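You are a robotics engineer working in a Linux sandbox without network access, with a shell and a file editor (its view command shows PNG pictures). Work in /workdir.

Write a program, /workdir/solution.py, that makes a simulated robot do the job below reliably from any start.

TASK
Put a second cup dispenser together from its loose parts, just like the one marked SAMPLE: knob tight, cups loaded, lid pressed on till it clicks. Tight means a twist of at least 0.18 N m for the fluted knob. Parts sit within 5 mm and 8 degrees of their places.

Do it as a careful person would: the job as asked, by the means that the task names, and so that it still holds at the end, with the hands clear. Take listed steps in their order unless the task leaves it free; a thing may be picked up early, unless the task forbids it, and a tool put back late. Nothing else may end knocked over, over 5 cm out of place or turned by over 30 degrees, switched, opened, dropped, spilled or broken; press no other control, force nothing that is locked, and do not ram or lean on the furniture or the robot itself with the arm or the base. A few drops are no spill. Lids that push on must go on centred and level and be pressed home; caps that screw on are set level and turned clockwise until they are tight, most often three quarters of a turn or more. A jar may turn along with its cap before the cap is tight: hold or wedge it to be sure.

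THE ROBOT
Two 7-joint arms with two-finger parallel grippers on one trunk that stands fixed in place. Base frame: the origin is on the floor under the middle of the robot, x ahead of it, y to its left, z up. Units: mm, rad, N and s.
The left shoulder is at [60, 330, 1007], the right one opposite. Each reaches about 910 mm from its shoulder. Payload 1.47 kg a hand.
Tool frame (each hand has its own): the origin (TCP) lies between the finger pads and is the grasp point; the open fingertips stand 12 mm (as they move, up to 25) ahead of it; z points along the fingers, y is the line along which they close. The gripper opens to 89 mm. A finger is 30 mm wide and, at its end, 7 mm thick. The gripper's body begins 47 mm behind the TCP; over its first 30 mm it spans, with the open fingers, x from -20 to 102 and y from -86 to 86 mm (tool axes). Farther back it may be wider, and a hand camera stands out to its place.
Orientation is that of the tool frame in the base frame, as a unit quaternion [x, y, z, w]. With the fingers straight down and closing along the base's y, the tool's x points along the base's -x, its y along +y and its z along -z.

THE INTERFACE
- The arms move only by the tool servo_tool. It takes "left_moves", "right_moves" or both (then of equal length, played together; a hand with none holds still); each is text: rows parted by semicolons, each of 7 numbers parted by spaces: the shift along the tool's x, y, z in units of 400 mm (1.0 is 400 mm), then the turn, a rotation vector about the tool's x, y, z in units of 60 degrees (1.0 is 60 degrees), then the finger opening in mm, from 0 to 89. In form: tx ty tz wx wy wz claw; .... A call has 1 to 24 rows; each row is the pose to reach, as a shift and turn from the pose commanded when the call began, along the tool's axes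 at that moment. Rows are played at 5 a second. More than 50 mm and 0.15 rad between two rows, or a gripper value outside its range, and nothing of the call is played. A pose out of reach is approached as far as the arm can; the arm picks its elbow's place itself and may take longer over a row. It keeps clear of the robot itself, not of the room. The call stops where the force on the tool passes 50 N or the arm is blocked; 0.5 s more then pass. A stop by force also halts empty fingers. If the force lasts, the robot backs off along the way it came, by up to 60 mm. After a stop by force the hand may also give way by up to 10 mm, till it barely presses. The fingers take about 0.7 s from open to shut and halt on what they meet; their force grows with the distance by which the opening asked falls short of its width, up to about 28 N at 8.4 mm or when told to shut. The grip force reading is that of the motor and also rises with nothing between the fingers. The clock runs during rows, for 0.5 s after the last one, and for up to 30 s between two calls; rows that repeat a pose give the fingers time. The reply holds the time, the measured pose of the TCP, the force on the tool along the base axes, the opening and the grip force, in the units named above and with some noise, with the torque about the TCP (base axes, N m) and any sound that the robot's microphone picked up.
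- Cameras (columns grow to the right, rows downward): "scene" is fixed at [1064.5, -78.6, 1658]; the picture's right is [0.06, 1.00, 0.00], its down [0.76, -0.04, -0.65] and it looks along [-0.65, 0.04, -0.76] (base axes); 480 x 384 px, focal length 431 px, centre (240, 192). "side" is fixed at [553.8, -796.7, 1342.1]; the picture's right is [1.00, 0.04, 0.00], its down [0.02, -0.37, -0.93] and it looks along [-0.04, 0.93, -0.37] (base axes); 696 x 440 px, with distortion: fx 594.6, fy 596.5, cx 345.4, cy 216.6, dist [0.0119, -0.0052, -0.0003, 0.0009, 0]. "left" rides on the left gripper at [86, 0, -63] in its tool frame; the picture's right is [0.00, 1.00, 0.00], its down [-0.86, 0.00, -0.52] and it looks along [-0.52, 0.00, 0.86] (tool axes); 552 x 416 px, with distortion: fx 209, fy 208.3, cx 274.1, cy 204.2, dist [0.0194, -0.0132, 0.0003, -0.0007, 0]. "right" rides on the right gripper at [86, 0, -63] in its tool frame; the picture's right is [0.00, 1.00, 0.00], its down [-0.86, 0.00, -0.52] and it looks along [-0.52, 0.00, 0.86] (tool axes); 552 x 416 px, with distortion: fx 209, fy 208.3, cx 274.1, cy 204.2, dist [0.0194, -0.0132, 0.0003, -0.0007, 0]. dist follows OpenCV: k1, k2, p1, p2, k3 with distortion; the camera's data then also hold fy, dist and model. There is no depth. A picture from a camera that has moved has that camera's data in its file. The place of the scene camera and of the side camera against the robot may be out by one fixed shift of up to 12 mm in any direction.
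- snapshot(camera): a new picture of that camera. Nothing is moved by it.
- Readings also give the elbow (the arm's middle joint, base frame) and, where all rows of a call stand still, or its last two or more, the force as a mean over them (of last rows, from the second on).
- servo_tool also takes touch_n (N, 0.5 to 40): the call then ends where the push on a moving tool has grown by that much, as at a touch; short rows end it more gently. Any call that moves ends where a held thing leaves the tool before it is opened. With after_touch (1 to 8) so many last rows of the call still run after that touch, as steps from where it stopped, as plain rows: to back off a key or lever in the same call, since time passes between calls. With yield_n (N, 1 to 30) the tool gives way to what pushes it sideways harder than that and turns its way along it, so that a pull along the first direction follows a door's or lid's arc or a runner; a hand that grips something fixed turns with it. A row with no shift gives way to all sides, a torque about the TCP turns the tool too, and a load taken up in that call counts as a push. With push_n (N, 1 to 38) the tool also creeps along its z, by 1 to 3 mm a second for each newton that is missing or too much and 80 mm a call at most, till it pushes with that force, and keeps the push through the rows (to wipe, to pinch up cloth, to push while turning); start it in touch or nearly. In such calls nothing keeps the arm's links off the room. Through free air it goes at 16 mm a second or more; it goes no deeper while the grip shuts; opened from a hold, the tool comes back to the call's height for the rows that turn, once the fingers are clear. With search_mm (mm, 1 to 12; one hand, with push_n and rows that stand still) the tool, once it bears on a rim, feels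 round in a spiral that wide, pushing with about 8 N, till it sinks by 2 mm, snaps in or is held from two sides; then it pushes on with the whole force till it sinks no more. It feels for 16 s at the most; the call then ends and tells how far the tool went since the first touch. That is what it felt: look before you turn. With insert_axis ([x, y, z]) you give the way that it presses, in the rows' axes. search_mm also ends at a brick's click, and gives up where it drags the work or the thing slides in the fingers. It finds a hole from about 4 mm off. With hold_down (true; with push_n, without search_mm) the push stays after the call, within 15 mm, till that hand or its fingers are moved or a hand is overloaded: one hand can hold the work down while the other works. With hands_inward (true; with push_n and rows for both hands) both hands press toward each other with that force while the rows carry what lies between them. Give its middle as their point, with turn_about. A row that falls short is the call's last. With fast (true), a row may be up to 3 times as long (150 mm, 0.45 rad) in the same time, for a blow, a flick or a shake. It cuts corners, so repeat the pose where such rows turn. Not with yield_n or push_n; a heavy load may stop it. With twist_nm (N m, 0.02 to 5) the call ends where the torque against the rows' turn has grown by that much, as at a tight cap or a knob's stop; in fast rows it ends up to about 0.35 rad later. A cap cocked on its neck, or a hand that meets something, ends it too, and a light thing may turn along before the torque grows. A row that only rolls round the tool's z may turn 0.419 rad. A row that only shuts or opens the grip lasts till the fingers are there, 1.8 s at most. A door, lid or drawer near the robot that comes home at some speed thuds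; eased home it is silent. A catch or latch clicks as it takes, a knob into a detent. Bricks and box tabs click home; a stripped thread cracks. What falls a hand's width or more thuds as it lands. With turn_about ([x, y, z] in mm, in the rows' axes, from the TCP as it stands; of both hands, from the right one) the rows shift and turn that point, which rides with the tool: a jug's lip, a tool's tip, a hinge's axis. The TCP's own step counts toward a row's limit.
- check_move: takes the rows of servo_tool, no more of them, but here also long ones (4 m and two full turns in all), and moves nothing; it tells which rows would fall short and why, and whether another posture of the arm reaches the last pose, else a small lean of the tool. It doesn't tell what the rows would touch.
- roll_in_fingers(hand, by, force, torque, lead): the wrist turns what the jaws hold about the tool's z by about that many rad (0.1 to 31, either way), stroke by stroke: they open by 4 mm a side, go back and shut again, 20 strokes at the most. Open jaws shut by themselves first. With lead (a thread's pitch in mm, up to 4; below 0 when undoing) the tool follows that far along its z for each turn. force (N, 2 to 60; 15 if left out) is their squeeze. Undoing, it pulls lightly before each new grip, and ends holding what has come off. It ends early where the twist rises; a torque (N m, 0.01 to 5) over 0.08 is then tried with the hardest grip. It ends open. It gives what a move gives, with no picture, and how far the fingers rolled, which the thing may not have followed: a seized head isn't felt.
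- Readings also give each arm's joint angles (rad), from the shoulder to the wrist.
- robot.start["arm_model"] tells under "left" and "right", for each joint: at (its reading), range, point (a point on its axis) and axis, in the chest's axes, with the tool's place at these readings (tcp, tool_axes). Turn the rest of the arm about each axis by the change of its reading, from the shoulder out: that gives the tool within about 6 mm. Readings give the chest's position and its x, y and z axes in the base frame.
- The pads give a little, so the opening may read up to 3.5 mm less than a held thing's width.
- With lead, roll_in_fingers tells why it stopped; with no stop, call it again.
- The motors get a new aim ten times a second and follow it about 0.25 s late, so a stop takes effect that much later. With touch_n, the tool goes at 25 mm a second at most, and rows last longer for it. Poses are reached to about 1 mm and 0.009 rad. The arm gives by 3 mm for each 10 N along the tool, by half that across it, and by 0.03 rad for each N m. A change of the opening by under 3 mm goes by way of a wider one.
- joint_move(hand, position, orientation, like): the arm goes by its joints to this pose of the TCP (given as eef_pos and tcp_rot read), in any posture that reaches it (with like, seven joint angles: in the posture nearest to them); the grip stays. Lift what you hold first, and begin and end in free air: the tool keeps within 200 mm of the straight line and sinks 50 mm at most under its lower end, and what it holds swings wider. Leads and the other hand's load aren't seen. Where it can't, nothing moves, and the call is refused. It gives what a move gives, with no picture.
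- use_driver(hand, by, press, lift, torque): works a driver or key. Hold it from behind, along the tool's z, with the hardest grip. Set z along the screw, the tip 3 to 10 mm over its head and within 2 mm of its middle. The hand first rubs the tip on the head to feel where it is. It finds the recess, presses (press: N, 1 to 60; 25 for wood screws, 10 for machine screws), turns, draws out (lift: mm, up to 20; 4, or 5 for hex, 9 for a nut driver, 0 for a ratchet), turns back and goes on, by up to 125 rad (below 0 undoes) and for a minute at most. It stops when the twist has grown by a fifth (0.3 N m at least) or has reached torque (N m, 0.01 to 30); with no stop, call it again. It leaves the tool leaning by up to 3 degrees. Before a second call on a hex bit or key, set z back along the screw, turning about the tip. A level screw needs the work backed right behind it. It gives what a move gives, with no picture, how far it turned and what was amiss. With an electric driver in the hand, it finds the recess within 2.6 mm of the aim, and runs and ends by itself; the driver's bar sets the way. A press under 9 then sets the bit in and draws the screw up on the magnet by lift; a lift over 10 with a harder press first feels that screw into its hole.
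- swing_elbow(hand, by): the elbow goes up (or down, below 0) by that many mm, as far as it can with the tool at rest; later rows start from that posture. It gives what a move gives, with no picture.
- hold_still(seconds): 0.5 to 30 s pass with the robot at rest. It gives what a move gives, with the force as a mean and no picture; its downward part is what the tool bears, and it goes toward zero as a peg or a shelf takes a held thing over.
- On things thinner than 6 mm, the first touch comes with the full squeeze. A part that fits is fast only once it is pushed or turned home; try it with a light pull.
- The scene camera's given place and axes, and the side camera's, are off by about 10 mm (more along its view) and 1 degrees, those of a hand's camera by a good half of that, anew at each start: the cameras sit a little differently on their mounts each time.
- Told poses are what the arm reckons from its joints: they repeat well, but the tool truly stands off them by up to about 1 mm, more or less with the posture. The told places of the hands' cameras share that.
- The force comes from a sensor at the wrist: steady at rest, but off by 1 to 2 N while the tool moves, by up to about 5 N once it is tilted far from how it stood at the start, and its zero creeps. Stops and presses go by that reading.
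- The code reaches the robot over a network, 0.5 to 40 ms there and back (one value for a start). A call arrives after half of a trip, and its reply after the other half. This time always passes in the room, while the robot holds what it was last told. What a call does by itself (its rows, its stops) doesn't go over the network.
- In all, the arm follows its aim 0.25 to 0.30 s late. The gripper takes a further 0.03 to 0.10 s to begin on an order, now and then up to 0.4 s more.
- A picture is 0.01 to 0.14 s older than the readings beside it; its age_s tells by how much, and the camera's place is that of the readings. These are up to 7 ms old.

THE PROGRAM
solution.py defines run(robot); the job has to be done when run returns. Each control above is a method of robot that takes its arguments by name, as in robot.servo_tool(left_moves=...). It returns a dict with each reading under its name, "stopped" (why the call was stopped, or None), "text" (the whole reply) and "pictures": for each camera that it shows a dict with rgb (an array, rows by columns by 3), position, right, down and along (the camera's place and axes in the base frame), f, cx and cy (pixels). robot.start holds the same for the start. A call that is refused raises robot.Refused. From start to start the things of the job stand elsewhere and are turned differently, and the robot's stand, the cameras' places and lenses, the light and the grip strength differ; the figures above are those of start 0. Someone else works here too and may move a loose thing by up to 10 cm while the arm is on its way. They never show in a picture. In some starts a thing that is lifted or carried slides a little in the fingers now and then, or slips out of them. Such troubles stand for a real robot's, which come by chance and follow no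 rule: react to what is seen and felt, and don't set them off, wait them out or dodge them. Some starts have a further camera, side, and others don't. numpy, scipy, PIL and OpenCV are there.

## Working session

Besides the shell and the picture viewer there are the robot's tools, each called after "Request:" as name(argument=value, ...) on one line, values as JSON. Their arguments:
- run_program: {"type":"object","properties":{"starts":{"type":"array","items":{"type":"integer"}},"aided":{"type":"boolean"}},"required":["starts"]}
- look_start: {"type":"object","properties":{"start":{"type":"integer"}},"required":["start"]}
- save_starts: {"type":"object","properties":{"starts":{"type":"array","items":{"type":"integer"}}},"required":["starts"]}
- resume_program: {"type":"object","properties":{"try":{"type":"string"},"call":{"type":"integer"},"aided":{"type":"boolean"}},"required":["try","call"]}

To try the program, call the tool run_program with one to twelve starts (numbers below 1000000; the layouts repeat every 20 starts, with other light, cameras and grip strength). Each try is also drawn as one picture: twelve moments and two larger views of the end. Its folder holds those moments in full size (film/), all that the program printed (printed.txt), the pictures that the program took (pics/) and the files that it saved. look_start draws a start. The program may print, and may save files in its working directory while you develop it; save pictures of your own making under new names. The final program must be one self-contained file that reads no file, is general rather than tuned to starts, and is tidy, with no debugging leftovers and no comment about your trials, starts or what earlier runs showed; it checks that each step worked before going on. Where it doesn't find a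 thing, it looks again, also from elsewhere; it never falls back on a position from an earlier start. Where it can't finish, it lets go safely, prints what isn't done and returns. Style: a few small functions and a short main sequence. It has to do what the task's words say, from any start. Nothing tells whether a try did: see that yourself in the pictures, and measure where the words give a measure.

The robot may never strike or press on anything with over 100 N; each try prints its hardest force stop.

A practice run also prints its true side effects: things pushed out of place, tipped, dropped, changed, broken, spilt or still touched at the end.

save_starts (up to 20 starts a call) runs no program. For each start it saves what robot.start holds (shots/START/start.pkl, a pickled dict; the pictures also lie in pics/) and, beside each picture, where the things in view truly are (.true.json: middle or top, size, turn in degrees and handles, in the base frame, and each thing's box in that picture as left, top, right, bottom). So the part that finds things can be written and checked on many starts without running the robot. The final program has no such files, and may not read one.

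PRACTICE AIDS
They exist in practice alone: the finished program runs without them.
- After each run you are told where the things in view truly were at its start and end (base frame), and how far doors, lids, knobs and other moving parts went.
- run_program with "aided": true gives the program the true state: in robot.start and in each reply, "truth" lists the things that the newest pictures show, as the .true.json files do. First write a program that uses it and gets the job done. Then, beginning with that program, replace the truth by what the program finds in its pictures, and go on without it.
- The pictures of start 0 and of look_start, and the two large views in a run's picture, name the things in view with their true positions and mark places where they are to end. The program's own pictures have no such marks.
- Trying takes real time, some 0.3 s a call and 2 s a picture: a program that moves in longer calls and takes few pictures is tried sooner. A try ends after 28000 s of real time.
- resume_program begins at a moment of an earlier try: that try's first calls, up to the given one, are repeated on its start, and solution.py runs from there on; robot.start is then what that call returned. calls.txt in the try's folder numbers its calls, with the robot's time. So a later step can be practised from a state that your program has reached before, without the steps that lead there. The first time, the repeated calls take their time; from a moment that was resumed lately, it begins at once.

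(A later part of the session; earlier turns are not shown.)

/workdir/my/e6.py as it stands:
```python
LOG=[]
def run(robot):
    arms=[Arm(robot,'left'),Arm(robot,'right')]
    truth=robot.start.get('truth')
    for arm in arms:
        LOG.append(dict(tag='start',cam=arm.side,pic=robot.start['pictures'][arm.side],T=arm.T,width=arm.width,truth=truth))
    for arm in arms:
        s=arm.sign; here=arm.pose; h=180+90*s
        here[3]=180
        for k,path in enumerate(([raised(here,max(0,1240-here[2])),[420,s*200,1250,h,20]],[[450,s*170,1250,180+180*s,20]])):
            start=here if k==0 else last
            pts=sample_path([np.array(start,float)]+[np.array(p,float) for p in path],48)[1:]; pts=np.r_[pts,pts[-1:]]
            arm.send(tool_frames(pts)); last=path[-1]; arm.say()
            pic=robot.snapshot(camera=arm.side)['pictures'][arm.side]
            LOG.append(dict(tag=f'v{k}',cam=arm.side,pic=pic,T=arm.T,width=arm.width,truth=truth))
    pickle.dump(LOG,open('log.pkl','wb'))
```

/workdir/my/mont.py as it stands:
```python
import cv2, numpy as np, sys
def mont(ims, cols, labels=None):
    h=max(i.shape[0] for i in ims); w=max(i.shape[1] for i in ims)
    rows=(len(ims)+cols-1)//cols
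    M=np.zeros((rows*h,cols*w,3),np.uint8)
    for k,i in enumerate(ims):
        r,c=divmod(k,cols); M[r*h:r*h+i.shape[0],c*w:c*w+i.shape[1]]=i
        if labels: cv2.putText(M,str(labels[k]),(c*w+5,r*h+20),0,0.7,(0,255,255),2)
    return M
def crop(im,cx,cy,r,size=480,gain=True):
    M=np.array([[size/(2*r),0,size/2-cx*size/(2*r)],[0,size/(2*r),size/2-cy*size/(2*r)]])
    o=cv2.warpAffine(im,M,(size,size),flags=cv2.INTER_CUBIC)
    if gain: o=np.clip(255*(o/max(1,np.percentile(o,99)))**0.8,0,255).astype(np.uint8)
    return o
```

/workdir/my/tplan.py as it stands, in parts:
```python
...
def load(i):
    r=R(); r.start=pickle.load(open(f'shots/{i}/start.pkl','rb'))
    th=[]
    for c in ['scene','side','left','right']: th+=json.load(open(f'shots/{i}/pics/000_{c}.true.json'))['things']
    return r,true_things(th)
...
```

Request:
run_program(starts=[20,21,22,23,24,25,26,27,28,29], aided=true)

```text
start 20: the program ran to its end; ended at 13 s after 8 calls; force stops 0; side effects: none; picture: runs/010_start20/film.png
truly, at the start (base frame, mm): dispenser base middle [523.0, -60.0, 930.0], turned -60.0 degrees; drip dish middle [356.0, 94.0, 909.0], turned -151.0 degrees; square column middle [612.0, -109.0, 981.0], turned -45.0 degrees; ring bracket middle [701.0, -227.0, 912.0], turned 63.0 degrees; collar middle [429.0, 33.0, 917.0], turned 65.0 degrees; clear tube middle [745.0, 10.0, 937.0], turned -81.0 degrees; cup stack middle [686.0, -69.0, 968.0], turned 13.0 degrees; fluted knob middle [524.0, -218.0, 908.0], turned -151.0 degrees; dispenser lid middle [644.0, 41.0, 915.0], turned -49.0 degrees; sample cup dispenser middle [538.0, 162.0, 1031.0], turned 10.0 degrees
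truly, at the end (base frame, mm): dispenser base middle [523.0, -60.0, 930.0], turned -60.0 degrees; drip dish middle [356.0, 94.0, 909.0], turned -151.0 degrees; square column middle [612.0, -109.0, 981.0], turned -45.0 degrees; ring bracket middle [701.0, -227.0, 912.0], turned 63.0 degrees; collar middle [429.0, 33.0, 917.0], turned 65.0 degrees; clear tube middle [745.0, 10.0, 937.0], turned -81.0 degrees; cup stack middle [686.0, -69.0, 968.0], turned 13.0 degrees; fluted knob middle [524.0, -218.0, 908.0], turned -151.0 degrees; dispenser lid middle [644.0, 41.0, 915.0], turned -49.0 degrees; sample cup dispenser middle [538.0, 162.0, 1031.0], turned 10.0 degrees; flat gift bag middle [684.0, 455.0, 1108.0], turned -45.0 degrees
               l t=3.4 pose=[ 419.9  199.4 1249.7  -90.    20. ] F=[-0.2  0.   0.2] T=[ 0.   -0.02  0.01] w=88.8 gf=0.1 
               l t=6.6 pose=[ 4.5050e+02  1.7070e+02  1.2501e+03 -2.0000e-01  1.9900e+01] F=[0.  0.2 0.1] T=[-0.03  0.   -0.01] w=88.8 gf=0.1 
               r t=10.0 pose=[ 420.1 -200.4 1249.7   90.1   20. ] F=[ 0.1  0.3 -0.2] T=[-0.01  0.02  0.  ] w=88.8 gf=0.0 
               r t=13.2 pose=[ 4.4960e+02 -1.6970e+02  1.2503e+03 -1.0000e-01  2.0300e+01] F=[-0.2  0.1 -0.2] T=[-0.01 -0.02 -0.01] w=88.8 gf=0.1

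start 21: the program ran to its end; ended at 13 s after 8 calls; force stops 0; side effects: none; picture: runs/010_start21/film.png
truly, at the start (base frame, mm): dispenser base middle [499.0, 25.0, 930.0], turned -44.0 degrees; drip dish middle [330.0, 92.0, 909.0], turned -102.0 degrees; square column middle [564.0, -58.0, 981.0], turned -55.0 degrees; ring bracket middle [679.0, -230.0, 912.0], turned -134.0 degrees; collar middle [440.0, 124.0, 917.0], turned -41.0 degrees; clear tube middle [544.0, -145.0, 937.0], turned 47.0 degrees; cup stack middle [716.0, 21.0, 968.0], turned -146.0 degrees; fluted knob middle [432.0, -63.0, 908.0], turned 27.0 degrees; dispenser lid middle [625.0, 76.0, 915.0], turned -41.0 degrees; sample cup dispenser middle [538.0, 232.0, 1031.0], turned 10.0 degrees
truly, at the end (base frame, mm): dispenser base middle [499.0, 25.0, 930.0], turned -44.0 degrees; drip dish middle [330.0, 92.0, 909.0], turned -102.0 degrees; square column middle [564.0, -58.0, 981.0], turned -55.0 degrees; ring bracket middle [679.0, -230.0, 912.0], turned -134.0 degrees; collar middle [440.0, 124.0, 917.0], turned -41.0 degrees; clear tube middle [544.0, -145.0, 937.0], turned 47.0 degrees; cup stack middle [716.0, 21.0, 968.0], turned -146.0 degrees; fluted knob middle [432.0, -63.0, 908.0], turned 27.0 degrees; dispenser lid middle [625.0, 76.0, 915.0], turned -41.0 degrees; sample cup dispenser middle [538.0, 232.0, 1031.0], turned 10.0 degrees; gift bag cord middle [679.0, 521.0, 1276.0]
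               l t=3.6 pose=[ 420.3  200.4 1250.2  -90.1   19.9] F=[-0.1 -0.5  0.1] T=[0.09 0.   0.04] w=88.9 gf=0.1 
               l t=6.8 pose=[4.500e+02 1.693e+02 1.250e+03 3.000e-01 2.000e+01] F=[-0.2  0.1  0.1] T=[-0.04 -0.02 -0.02] w=88.9 gf=0.1 
               r t=10.2 pose=[ 419.5 -199.8 1249.9   89.7   19.8] F=[-0.4 -0.1 -0.1] T=[ 0.03 -0.05 -0.01] w=88.9 gf=0.0 
               r t=13.4 pose=[ 4.504e+02 -1.704e+02  1.250e+03  4.000e-01  1.990e+01] F=[ 0.3 -0.2  0.3] T=[0.03 0.05 0.01] w=88.9 gf=0.0

start 22: the program ran to its end; ended at 13 s after 8 calls; force stops 0; side effects: none; picture: runs/010_start22/film.png
truly, at the start (base frame, mm): dispenser base middle [473.0, -13.0, 930.0], turned 52.0 degrees; drip dish middle [303.0, 30.0, 909.0], turned 70.0 degrees; square column middle [535.0, -123.0, 981.0], turned -33.0 degrees; ring bracket middle [627.0, -174.0, 912.0], turned 72.0 degrees; collar middle [394.0, 107.0, 917.0], turned -129.0 degrees; clear tube middle [695.0, -75.0, 937.0], turned 129.0 degrees; cup stack middle [747.0, 1.0, 968.0], turned -30.0 degrees; fluted knob middle [467.0, -141.0, 908.0], turned -47.0 degrees; dispenser lid middle [678.0, 55.0, 915.0], turned -46.0 degrees; sample cup dispenser middle [538.0, 162.0, 1031.0], turned 10.0 degrees; gift bag cord middle [679.0, 450.0, 1276.0]
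truly, at the end (base frame, mm): dispenser base middle [473.0, -13.0, 930.0], turned 52.0 degrees; drip dish middle [303.0, 30.0, 909.0], turned 70.0 degrees; square column middle [535.0, -123.0, 981.0], turned -33.0 degrees; ring bracket middle [627.0, -174.0, 912.0], turned 72.0 degrees; collar middle [394.0, 107.0, 917.0], turned -129.0 degrees; clear tube middle [695.0, -75.0, 937.0], turned 129.0 degrees; cup stack middle [747.0, 1.0, 968.0], turned -30.0 degrees; fluted knob middle [467.0, -141.0, 908.0], turned -47.0 degrees; dispenser lid middle [678.0, 55.0, 915.0], turned -46.0 degrees; sample cup dispenser middle [538.0, 162.0, 1031.0], turned 10.0 degrees; gift bag cord middle [679.0, 450.0, 1276.0]; flat gift bag middle [684.0, 455.0, 1108.0], turned -45.0 degrees
               l t=3.6 pose=[ 420.   200.  1249.9  -90.    20.2] F=[-0.1  0.  -0.2] T=[-0.03 -0.03  0.  ] w=88.8 gf=0.1 
               l t=6.8 pose=[ 450.1  170.  1250.     0.    20.1] F=[ 0.8 -0.1  0.5] T=[0.02 0.14 0.  ] w=88.8 gf=0.0 
               r t=10.1 pose=[ 419.8 -199.8 1249.6   90.    20.1] F=[-0.3  0.  -0.1] T=[ 0.02 -0.06  0.01] w=88.8 gf=0.0 
               r t=13.3 pose=[ 450.4 -170.5 1250.6   -0.    20.3] F=[-0.4  0.1  0.4] T=[ 0.02 -0.03  0.  ] w=88.8 gf=0.1

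start 23: the program ran to its end; ended at 14 s after 8 calls; force stops 0; side effects: none; picture: runs/010_start23/film.png
truly, at the start (base frame, mm): dispenser base middle [537.0, 28.0, 930.0], turned -45.0 degrees; drip dish middle [431.0, -35.0, 909.0], turned -36.0 degrees; square column middle [612.0, 107.0, 981.0], turned -76.0 degrees; ring bracket middle [591.0, -100.0, 912.0], turned -48.0 degrees; collar middle [384.0, 173.0, 917.0], turned 50.0 degrees; clear tube middle [694.0, 65.0, 937.0], turned 171.0 degrees; cup stack middle [732.0, -191.0, 968.0], turned 168.0 degrees; fluted knob middle [656.0, -25.0, 908.0], turned 12.0 degrees; dispenser lid middle [342.0, 84.0, 915.0], turned 122.0 degrees; sample cup dispenser middle [537.0, 233.0, 1031.0], turned 10.0 degrees
truly, at the end (base frame, mm): dispenser base middle [537.0, 28.0, 930.0], turned -45.0 degrees; drip dish middle [431.0, -35.0, 909.0], turned -36.0 degrees; square column middle [612.0, 107.0, 981.0], turned -76.0 degrees; ring bracket middle [591.0, -100.0, 912.0], turned -48.0 degrees; collar middle [384.0, 173.0, 917.0], turned 50.0 degrees; clear tube middle [694.0, 65.0, 937.0], turned 171.0 degrees; cup stack middle [732.0, -191.0, 968.0], turned 168.0 degrees; fluted knob middle [656.0, -25.0, 908.0], turned 12.0 degrees; dispenser lid middle [342.0, 84.0, 915.0], turned 122.0 degrees; sample cup dispenser middle [537.0, 233.0, 1031.0], turned 10.0 degrees
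               l t=3.4 pose=[ 419.9  199.1 1250.4  -90.1   20. ] F=[ 0.2 -0.1  0.2] T=[ 0.02  0.02 -0.01] w=88.7 gf=0.0 
               l t=6.6 pose=[4.5090e+02 1.7060e+02 1.2492e+03 2.0000e-01 2.0000e+01] F=[ 0.  -0.2  0.2] T=[0.03 0.   0.02] w=88.7 gf=0.0 
               r t=10.3 pose=[ 420.2 -200.7 1250.7   90.1   19.9] F=[ 0.   0.1 -0.8] T=[0.02 0.   0.01] w=88.7 gf=0.1 
               r t=13.5 pose=[ 4.5000e+02 -1.7000e+02  1.2488e+03 -1.0000e-01  2.0000e+01] F=[ 0.3  0.4 -0.4] T=[-0.06  0.02 -0.02] w=88.7 gf=0.1

start 24: the program ran to its end; ended at 13 s after 8 calls; force stops 0; side effects: none; picture: runs/010_start24/film.png
truly, at the start (base frame, mm): dispenser base middle [550.0, -10.0, 930.0], turned -90.0 degrees; drip dish middle [465.0, 227.0, 909.0], turned 109.0 degrees; square column middle [561.0, -136.0, 981.0], turned -122.0 degrees; ring bracket middle [537.0, -246.0, 912.0], turned -69.0 degrees; collar middle [500.0, 126.0, 917.0], turned -119.0 degrees; clear tube middle [653.0, -134.0, 937.0], turned -79.0 degrees; cup stack middle [427.0, -35.0, 968.0], turned 103.0 degrees; fluted knob middle [506.0, -106.0, 908.0], turned -49.0 degrees; dispenser lid middle [714.0, -28.0, 915.0], turned -106.0 degrees; sample cup dispenser middle [694.0, 134.0, 1031.0], turned -35.0 degrees
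truly, at the end (base frame, mm): dispenser base middle [550.0, -10.0, 930.0], turned -90.0 degrees; drip dish middle [465.0, 227.0, 909.0], turned 109.0 degrees; square column middle [561.0, -136.0, 981.0], turned -122.0 degrees; ring bracket middle [537.0, -246.0, 912.0], turned -69.0 degrees; collar middle [500.0, 126.0, 917.0], turned -119.0 degrees; clear tube middle [653.0, -134.0, 937.0], turned -79.0 degrees; cup stack middle [427.0, -35.0, 968.0], turned 103.0 degrees; fluted knob middle [506.0, -106.0, 908.0], turned -49.0 degrees; dispenser lid middle [714.0, -28.0, 915.0], turned -106.0 degrees; sample cup dispenser middle [694.0, 134.0, 1031.0], turned -35.0 degrees; scanner power key middle [685.0, -230.0, 924.0], slid to -0.0 (shut 0.0, open 2.0); scan key middle [717.0, -230.0, 924.0], slid to -0.0 (shut 0.0, open 2.0); pocket scanner middle [716.0, -230.0, 912.0], turned -90.0 degrees
truly, parts that move: scanner power key slides from 0 (shut) to 2 (open) mm: -0 at the start, -0 to -0 on the way, -0 at the end; scan key slides from 0 (shut) to 2 (open) mm: -0 at the start, -0 to -0 on the way, -0 at the end
               l t=3.6 pose=[ 420.1  200.4 1249.8  -90.    20.3] F=[-0.3 -0.1 -0.1] T=[ 0.01 -0.04  0.02] w=88.9 gf=0.1 
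               l t=6.8 pose=[ 449.7  169.6 1250.4    0.    20. ] F=[ 0.1  0.  -0.1] T=[0. 0. 0.] w=88.9 gf=0.0 
               r t=10.1 pose=[ 420.  -200.  1250.1   90.1   20. ] F=[-0.1  0.2  0.4] T=[-0.05 -0.01 -0.02] w=88.9 gf=0.0 
               r t=13.3 pose=[ 4.4970e+02 -1.6950e+02  1.2505e+03 -1.0000e-01  1.9900e+01] F=[-0.4  0.2  0.1] T=[-0.03 -0.04 -0.02] w=88.9 gf=0.0

start 25: the program ran to its end; ended at 14 s after 8 calls; force stops 0; side effects: none; picture: runs/010_start25/film.png
truly, at the start (base frame, mm): dispenser base middle [499.0, -46.0, 930.0], turned -43.0 degrees; drip dish middle [326.0, 21.0, 909.0], turned -9.0 degrees; square column middle [642.0, -56.0, 981.0], turned -53.0 degrees; ring bracket middle [695.0, -198.0, 912.0], turned -58.0 degrees; collar middle [429.0, 71.0, 917.0], turned -43.0 degrees; clear tube middle [692.0, -5.0, 937.0], turned 48.0 degrees; cup stack middle [544.0, -200.0, 968.0], turned -179.0 degrees; fluted knob middle [384.0, -33.0, 908.0], turned 133.0 degrees; dispenser lid middle [622.0, 50.0, 915.0], turned -45.0 degrees; sample cup dispenser middle [538.0, 162.0, 1031.0], turned 10.0 degrees; gift bag cord middle [679.0, 450.0, 1276.0]
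truly, at the end (base frame, mm): dispenser base middle [499.0, -46.0, 930.0], turned -43.0 degrees; drip dish middle [326.0, 21.0, 909.0], turned -9.0 degrees; square column middle [642.0, -56.0, 981.0], turned -53.0 degrees; ring bracket middle [695.0, -198.0, 912.0], turned -58.0 degrees; collar middle [429.0, 71.0, 917.0], turned -43.0 degrees; clear tube middle [692.0, -5.0, 937.0], turned 48.0 degrees; cup stack middle [544.0, -200.0, 968.0], turned -179.0 degrees; fluted knob middle [384.0, -33.0, 908.0], turned 133.0 degrees; dispenser lid middle [622.0, 50.0, 915.0], turned -45.0 degrees; sample cup dispenser middle [538.0, 162.0, 1031.0], turned 10.0 degrees; gift bag cord middle [679.0, 450.0, 1276.0]; flat gift bag middle [684.0, 455.0, 1108.0], turned -45.0 degrees
               l t=3.6 pose=[ 420.2  200.1 1249.8  -90.3   20.1] F=[-0.2 -0.2  0.4] T=[ 0.04 -0.03  0.01] w=88.8 gf=0.0 
               l t=6.9 pose=[4.4970e+02 1.6950e+02 1.2505e+03 2.0000e-01 2.0100e+01] F=[-0.4 -0.1  0.1] T=[ 0.01 -0.05  0.  ] w=88.8 gf=0.0 
               r t=10.3 pose=[ 420.1 -200.  1250.3   89.9   20. ] F=[-0.2  0.1 -0.1] T=[-0.01 -0.01 -0.02] w=88.8 gf=0.1 
               r t=13.6 pose=[ 450.  -170.  1249.9    0.    20.4] F=[-0.3  0.  -0.1] T=[-0.03 -0.04 -0.01] w=88.8 gf=0.0

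start 26: the program ran to its end; ended at 13 s after 8 calls; force stops 0; side effects: none; picture: runs/010_start26/film.png
truly, at the start (base frame, mm): dispenser base middle [537.0, 28.0, 930.0], turned -45.0 degrees; drip dish middle [345.0, 148.0, 909.0], turned -34.0 degrees; square column middle [609.0, -43.0, 981.0], turned -21.0 degrees; ring bracket middle [644.0, -143.0, 912.0], turned 158.0 degrees; collar middle [452.0, 95.0, 917.0], turned -47.0 degrees; clear tube middle [716.0, 63.0, 937.0], turned 91.0 degrees; cup stack middle [473.0, -72.0, 968.0], turned -126.0 degrees; fluted knob middle [374.0, 70.0, 908.0], turned 12.0 degrees; dispenser lid middle [645.0, 124.0, 915.0], turned -37.0 degrees; sample cup dispenser middle [537.0, 233.0, 1031.0], turned 10.0 degrees
truly, at the end (base frame, mm): dispenser base middle [537.0, 28.0, 930.0], turned -45.0 degrees; drip dish middle [345.0, 148.0, 909.0], turned -34.0 degrees; square column middle [609.0, -43.0, 981.0], turned -21.0 degrees; ring bracket middle [644.0, -143.0, 912.0], turned 158.0 degrees; collar middle [452.0, 95.0, 917.0], turned -47.0 degrees; clear tube middle [716.0, 63.0, 937.0], turned 91.0 degrees; cup stack middle [473.0, -72.0, 968.0], turned -126.0 degrees; fluted knob middle [374.0, 70.0, 908.0], turned 12.0 degrees; dispenser lid middle [645.0, 124.0, 915.0], turned -37.0 degrees; sample cup dispenser middle [537.0, 233.0, 1031.0], turned 10.0 degrees; gift bag cord middle [679.0, 521.0, 1276.0]
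               l t=3.6 pose=[ 420.1  200.1 1249.9  -90.    20. ] F=[-0.2 -0.1  0.2] T=[ 0.02 -0.03  0.01] w=88.9 gf=0.1 
               l t=6.8 pose=[ 450.1  169.9 1250.5   -0.    19.9] F=[-0.3  0.1  0.1] T=[-0.02 -0.03  0.  ] w=88.9 gf=0.0 
               r t=10.2 pose=[ 419.6 -200.2 1249.9   89.9   20.1] F=[-0.1  0.1  0. ] T=[ 0.   -0.03 -0.01] w=88.9 gf=0.0 
               r t=13.4 pose=[ 450.3 -170.5 1249.6   -0.    20.3] F=[ 0.   0.6 -0.1] T=[-0.1  -0.01 -0.03] w=88.9 gf=0.2

start 27: the program ran to its end; ended at 13 s after 8 calls; force stops 0; side effects: none; picture: runs/010_start27/film.png
truly, at the start (base frame, mm): dispenser base middle [550.0, -10.0, 930.0], turned -90.0 degrees; drip dish middle [443.0, 114.0, 909.0], turned 166.0 degrees; square column middle [546.0, -147.0, 981.0], turned -95.0 degrees; ring bracket middle [457.0, -204.0, 912.0], turned -15.0 degrees; collar middle [466.0, 216.0, 917.0], turned -132.0 degrees; clear tube middle [569.0, -310.0, 937.0], turned -89.0 degrees; cup stack middle [608.0, -176.0, 968.0], turned -89.0 degrees; fluted knob middle [556.0, 159.0, 908.0], turned 59.0 degrees; dispenser lid middle [702.0, -62.0, 915.0], turned 35.0 degrees; sample cup dispenser middle [694.0, 134.0, 1031.0], turned -35.0 degrees
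truly, at the end (base frame, mm): dispenser base middle [550.0, -10.0, 930.0], turned -90.0 degrees; drip dish middle [443.0, 114.0, 909.0], turned 166.0 degrees; square column middle [546.0, -147.0, 981.0], turned -95.0 degrees; ring bracket middle [457.0, -204.0, 912.0], turned -15.0 degrees; collar middle [466.0, 216.0, 917.0], turned -132.0 degrees; clear tube middle [569.0, -310.0, 937.0], turned -89.0 degrees; cup stack middle [608.0, -176.0, 968.0], turned -89.0 degrees; fluted knob middle [556.0, 159.0, 908.0], turned 59.0 degrees; dispenser lid middle [702.0, -62.0, 915.0], turned 35.0 degrees; sample cup dispenser middle [694.0, 134.0, 1031.0], turned -35.0 degrees; scanner power key middle [685.0, -230.0, 924.0], slid to -0.0 (shut 0.0, open 2.0); scan key middle [717.0, -230.0, 924.0], slid to -0.0 (shut 0.0, open 2.0); pocket scanner middle [716.0, -230.0, 912.0], turned -90.0 degrees
truly, parts that move: scanner power key slides from 0 (shut) to 2 (open) mm: -0 at the start, -0 to -0 on the way, -0 at the end; scan key slides from 0 (shut) to 2 (open) mm: -0 at the start, -0 to -0 on the way, -0 at the end
               l t=3.6 pose=[ 419.9  199.7 1250.5  -90.    20.1] F=[ 0.4 -0.2 -0.4] T=[ 0.02  0.05 -0.02] w=88.8 gf=0.0 
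               l t=6.7 pose=[ 4.5010e+02  1.7070e+02  1.2496e+03 -1.0000e-01  2.0000e+01] F=[-0.5 -0.5 -0.3] T=[ 0.07 -0.09  0.03] w=88.8 gf=0.0 
               r t=10.0 pose=[ 419.9 -200.2 1250.6   90.2   20. ] F=[-0.4  0.6  0.1] T=[-0.08 -0.06 -0.03] w=88.8 gf=0.1 
               r t=13.2 pose=[ 4.5050e+02 -1.6960e+02  1.2497e+03 -2.0000e-01  2.0100e+01] F=[-0.6  0.4  0.8] T=[-0.03 -0.05  0.  ] w=88.8 gf=0.1

start 28: the program ran to its end; ended at 13 s after 8 calls; force stops 0; side effects: none; picture: runs/010_start28/film.png
truly, at the start (base frame, mm): dispenser base middle [537.0, -42.0, 930.0], turned -45.0 degrees; drip dish middle [383.0, -26.0, 909.0], turned -104.0 degrees; square column middle [637.0, -139.0, 981.0], turned -62.0 degrees; ring bracket middle [694.0, -242.0, 912.0], turned -21.0 degrees; collar middle [427.0, 79.0, 917.0], turned -45.0 degrees; clear tube middle [696.0, 37.0, 937.0], turned -173.0 degrees; cup stack middle [554.0, -222.0, 968.0], turned -109.0 degrees; fluted knob middle [325.0, 24.0, 908.0], turned 12.0 degrees; dispenser lid middle [681.0, -89.0, 915.0], turned 135.0 degrees; sample cup dispenser middle [538.0, 162.0, 1031.0], turned 10.0 degrees
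truly, at the end (base frame, mm): dispenser base middle [537.0, -42.0, 930.0], turned -45.0 degrees; drip dish middle [383.0, -26.0, 909.0], turned -104.0 degrees; square column middle [637.0, -139.0, 981.0], turned -62.0 degrees; ring bracket middle [694.0, -242.0, 912.0], turned -21.0 degrees; collar middle [427.0, 79.0, 917.0], turned -45.0 degrees; clear tube middle [696.0, 37.0, 937.0], turned -173.0 degrees; cup stack middle [554.0, -222.0, 968.0], turned -109.0 degrees; fluted knob middle [325.0, 24.0, 908.0], turned 12.0 degrees; dispenser lid middle [681.0, -89.0, 915.0], turned 135.0 degrees; sample cup dispenser middle [538.0, 162.0, 1031.0], turned 10.0 degrees; gift bag cord middle [679.0, 450.0, 1276.0]; flat gift bag middle [684.0, 455.0, 1108.0], turned -45.0 degrees
               l t=3.4 pose=[ 420.1  199.3 1250.   -89.9   20. ] F=[-0.1 -0.3  0.2] T=[ 0.06 -0.03  0.03] w=88.8 gf=0.1 
               l t=6.6 pose=[4.5040e+02 1.6990e+02 1.2496e+03 1.0000e-01 1.9900e+01] F=[-0.1  0.3  0.3] T=[-0.03 -0.02 -0.01] w=88.8 gf=0.1 
               r t=10.1 pose=[ 419.8 -200.3 1250.6   90.    20.1] F=[-0.6 -0.4  0. ] T=[ 0.05 -0.09 -0.01] w=88.8 gf=0.1 
               r t=13.3 pose=[ 4.5020e+02 -1.6940e+02  1.2491e+03  1.0000e-01  2.0000e+01] F=[-0.4 -0.4  0.1] T=[ 0.08 -0.05  0.02] w=88.8 gf=0.1

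start 29: the program ran to its end; ended at 14 s after 8 calls; force stops 0; side effects: none; picture: runs/010_start29/film.png
truly, at the start (base frame, mm): dispenser base middle [573.0, 64.0, 930.0], turned -45.0 degrees; drip dish middle [632.0, -120.0, 909.0], turned -44.0 degrees; square column middle [653.0, -19.0, 981.0], turned -39.0 degrees; ring bracket middle [724.0, -149.0, 912.0], turned -44.0 degrees; collar middle [405.0, 122.0, 917.0], turned -68.0 degrees; clear tube middle [744.0, 40.0, 937.0], turned -177.0 degrees; cup stack middle [450.0, 24.0, 968.0], turned -138.0 degrees; fluted knob middle [536.0, -65.0, 908.0], turned 58.0 degrees; dispenser lid middle [701.0, 181.0, 915.0], turned -58.0 degrees; sample cup dispenser middle [573.0, 268.0, 1031.0], turned 10.0 degrees
truly, at the end (base frame, mm): dispenser base middle [573.0, 64.0, 930.0], turned -45.0 degrees; drip dish middle [632.0, -120.0, 909.0], turned -44.0 degrees; square column middle [653.0, -19.0, 981.0], turned -39.0 degrees; ring bracket middle [724.0, -149.0, 912.0], turned -44.0 degrees; collar middle [405.0, 122.0, 917.0], turned -68.0 degrees; clear tube middle [744.0, 40.0, 937.0], turned -177.0 degrees; cup stack middle [450.0, 24.0, 968.0], turned -138.0 degrees; fluted knob middle [536.0, -65.0, 908.0], turned 58.0 degrees; dispenser lid middle [701.0, 181.0, 915.0], turned -58.0 degrees; sample cup dispenser middle [573.0, 268.0, 1031.0], turned 10.0 degrees
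               l t=3.6 pose=[ 419.9  200.4 1249.8  -90.1   19.7] F=[ 0.1  0.2 -0.2] T=[-0.04  0.01 -0.01] w=88.8 gf=0.0 
               l t=6.8 pose=[4.5070e+02 1.6900e+02 1.2501e+03 1.0000e-01 1.9800e+01] F=[-0.1  0.2  0. ] T=[-0.02 -0.01 -0.01] w=88.8 gf=0.1 
               r t=10.4 pose=[ 420.3 -200.4 1250.1   90.1   20.1] F=[-0.2  0.1  0.3] T=[-0.01 -0.03 -0.01] w=88.8 gf=0.1 
               r t=13.6 pose=[ 4.4920e+02 -1.6960e+02  1.2506e+03 -2.0000e-01  2.0000e+01] F=[-0.3  0.  -0.1] T=[ 0.   -0.04 -0.01] w=88.8 gf=0.1
```

```bash
cd /workdir; sed -i 's/; arm.say()//' my/e6.py; cat my/lib1.py my/e6.py > solution.py; python3 -c "
import cv2,sys,pickle
sys.path.insert(0,'my')
from mont import *
ims=[l['pic']['rgb'][:,:,::-1] for i in (20,27) for l in pickle.load(open(f'runs/010_start{i}/log.pkl','rb'))]
cv2.imwrite('my/a.png',mont(ims,3))
"
```

```text
(no output)
```

View /workdir/my/a.png

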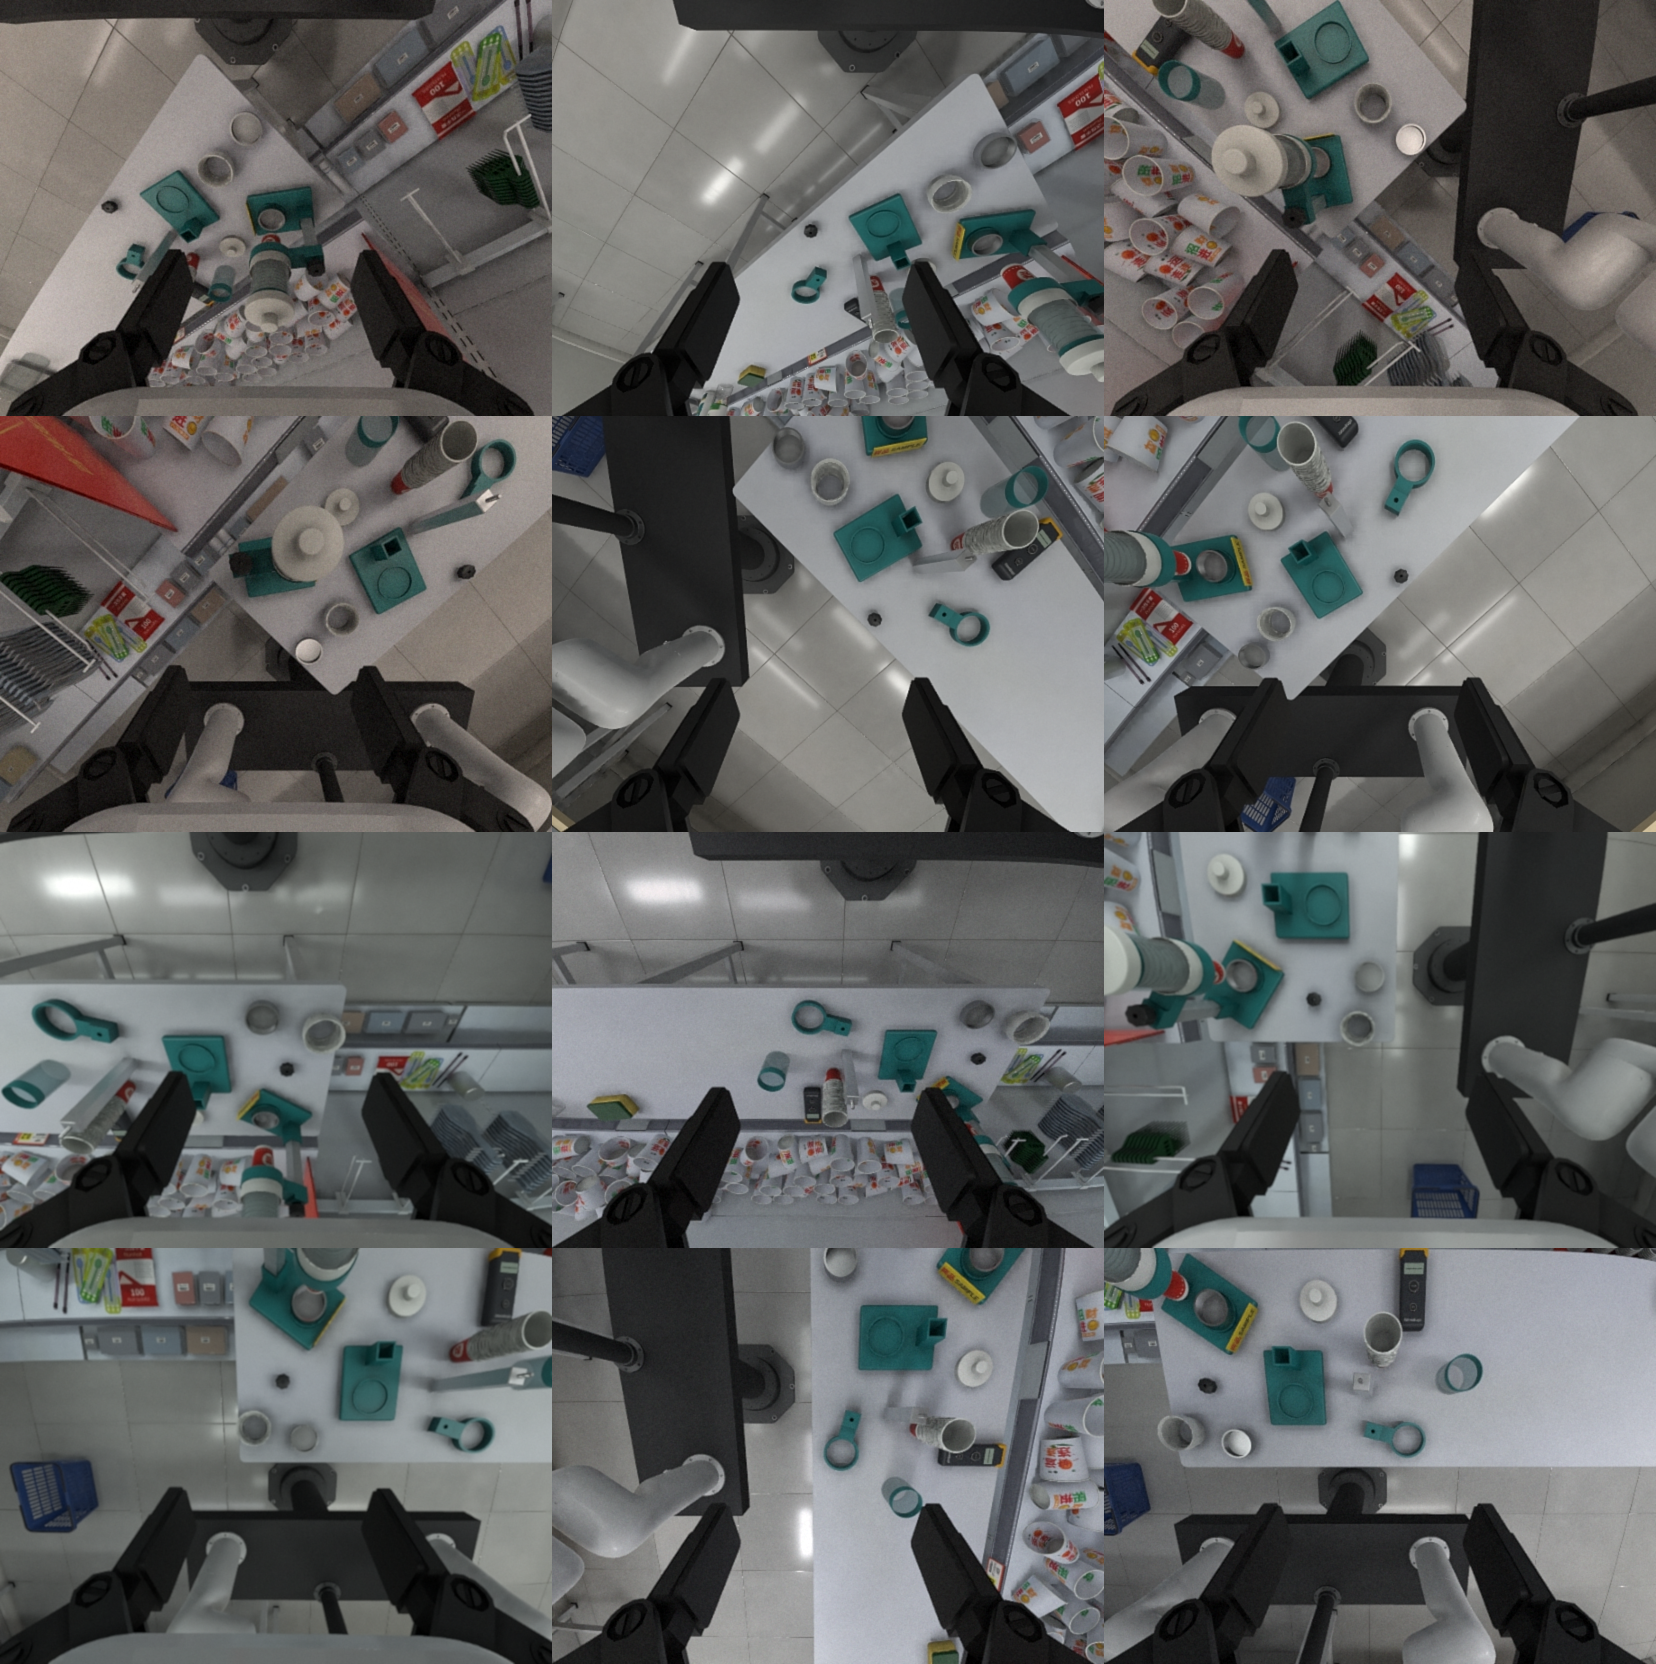

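```bash
cd /workdir; sed -i 's/\[420,s\*200,1250,h,20\]/[420,s*190,1250,h,30]/; s/\[450,s\*170,1250,180+180\*s,20\]/[450,s*150,1250,180+180*s,30]/' my/e6.py; grep -n 1250 my/e6.py; cat my/lib1.py my/e6.py > solution.py
```

```text
10:        for k,path in enumerate(([raised(here,max(0,1240-here[2])),[420,s*190,1250,h,30]],[[450,s*150,1250,180+180*s,30]])):
```

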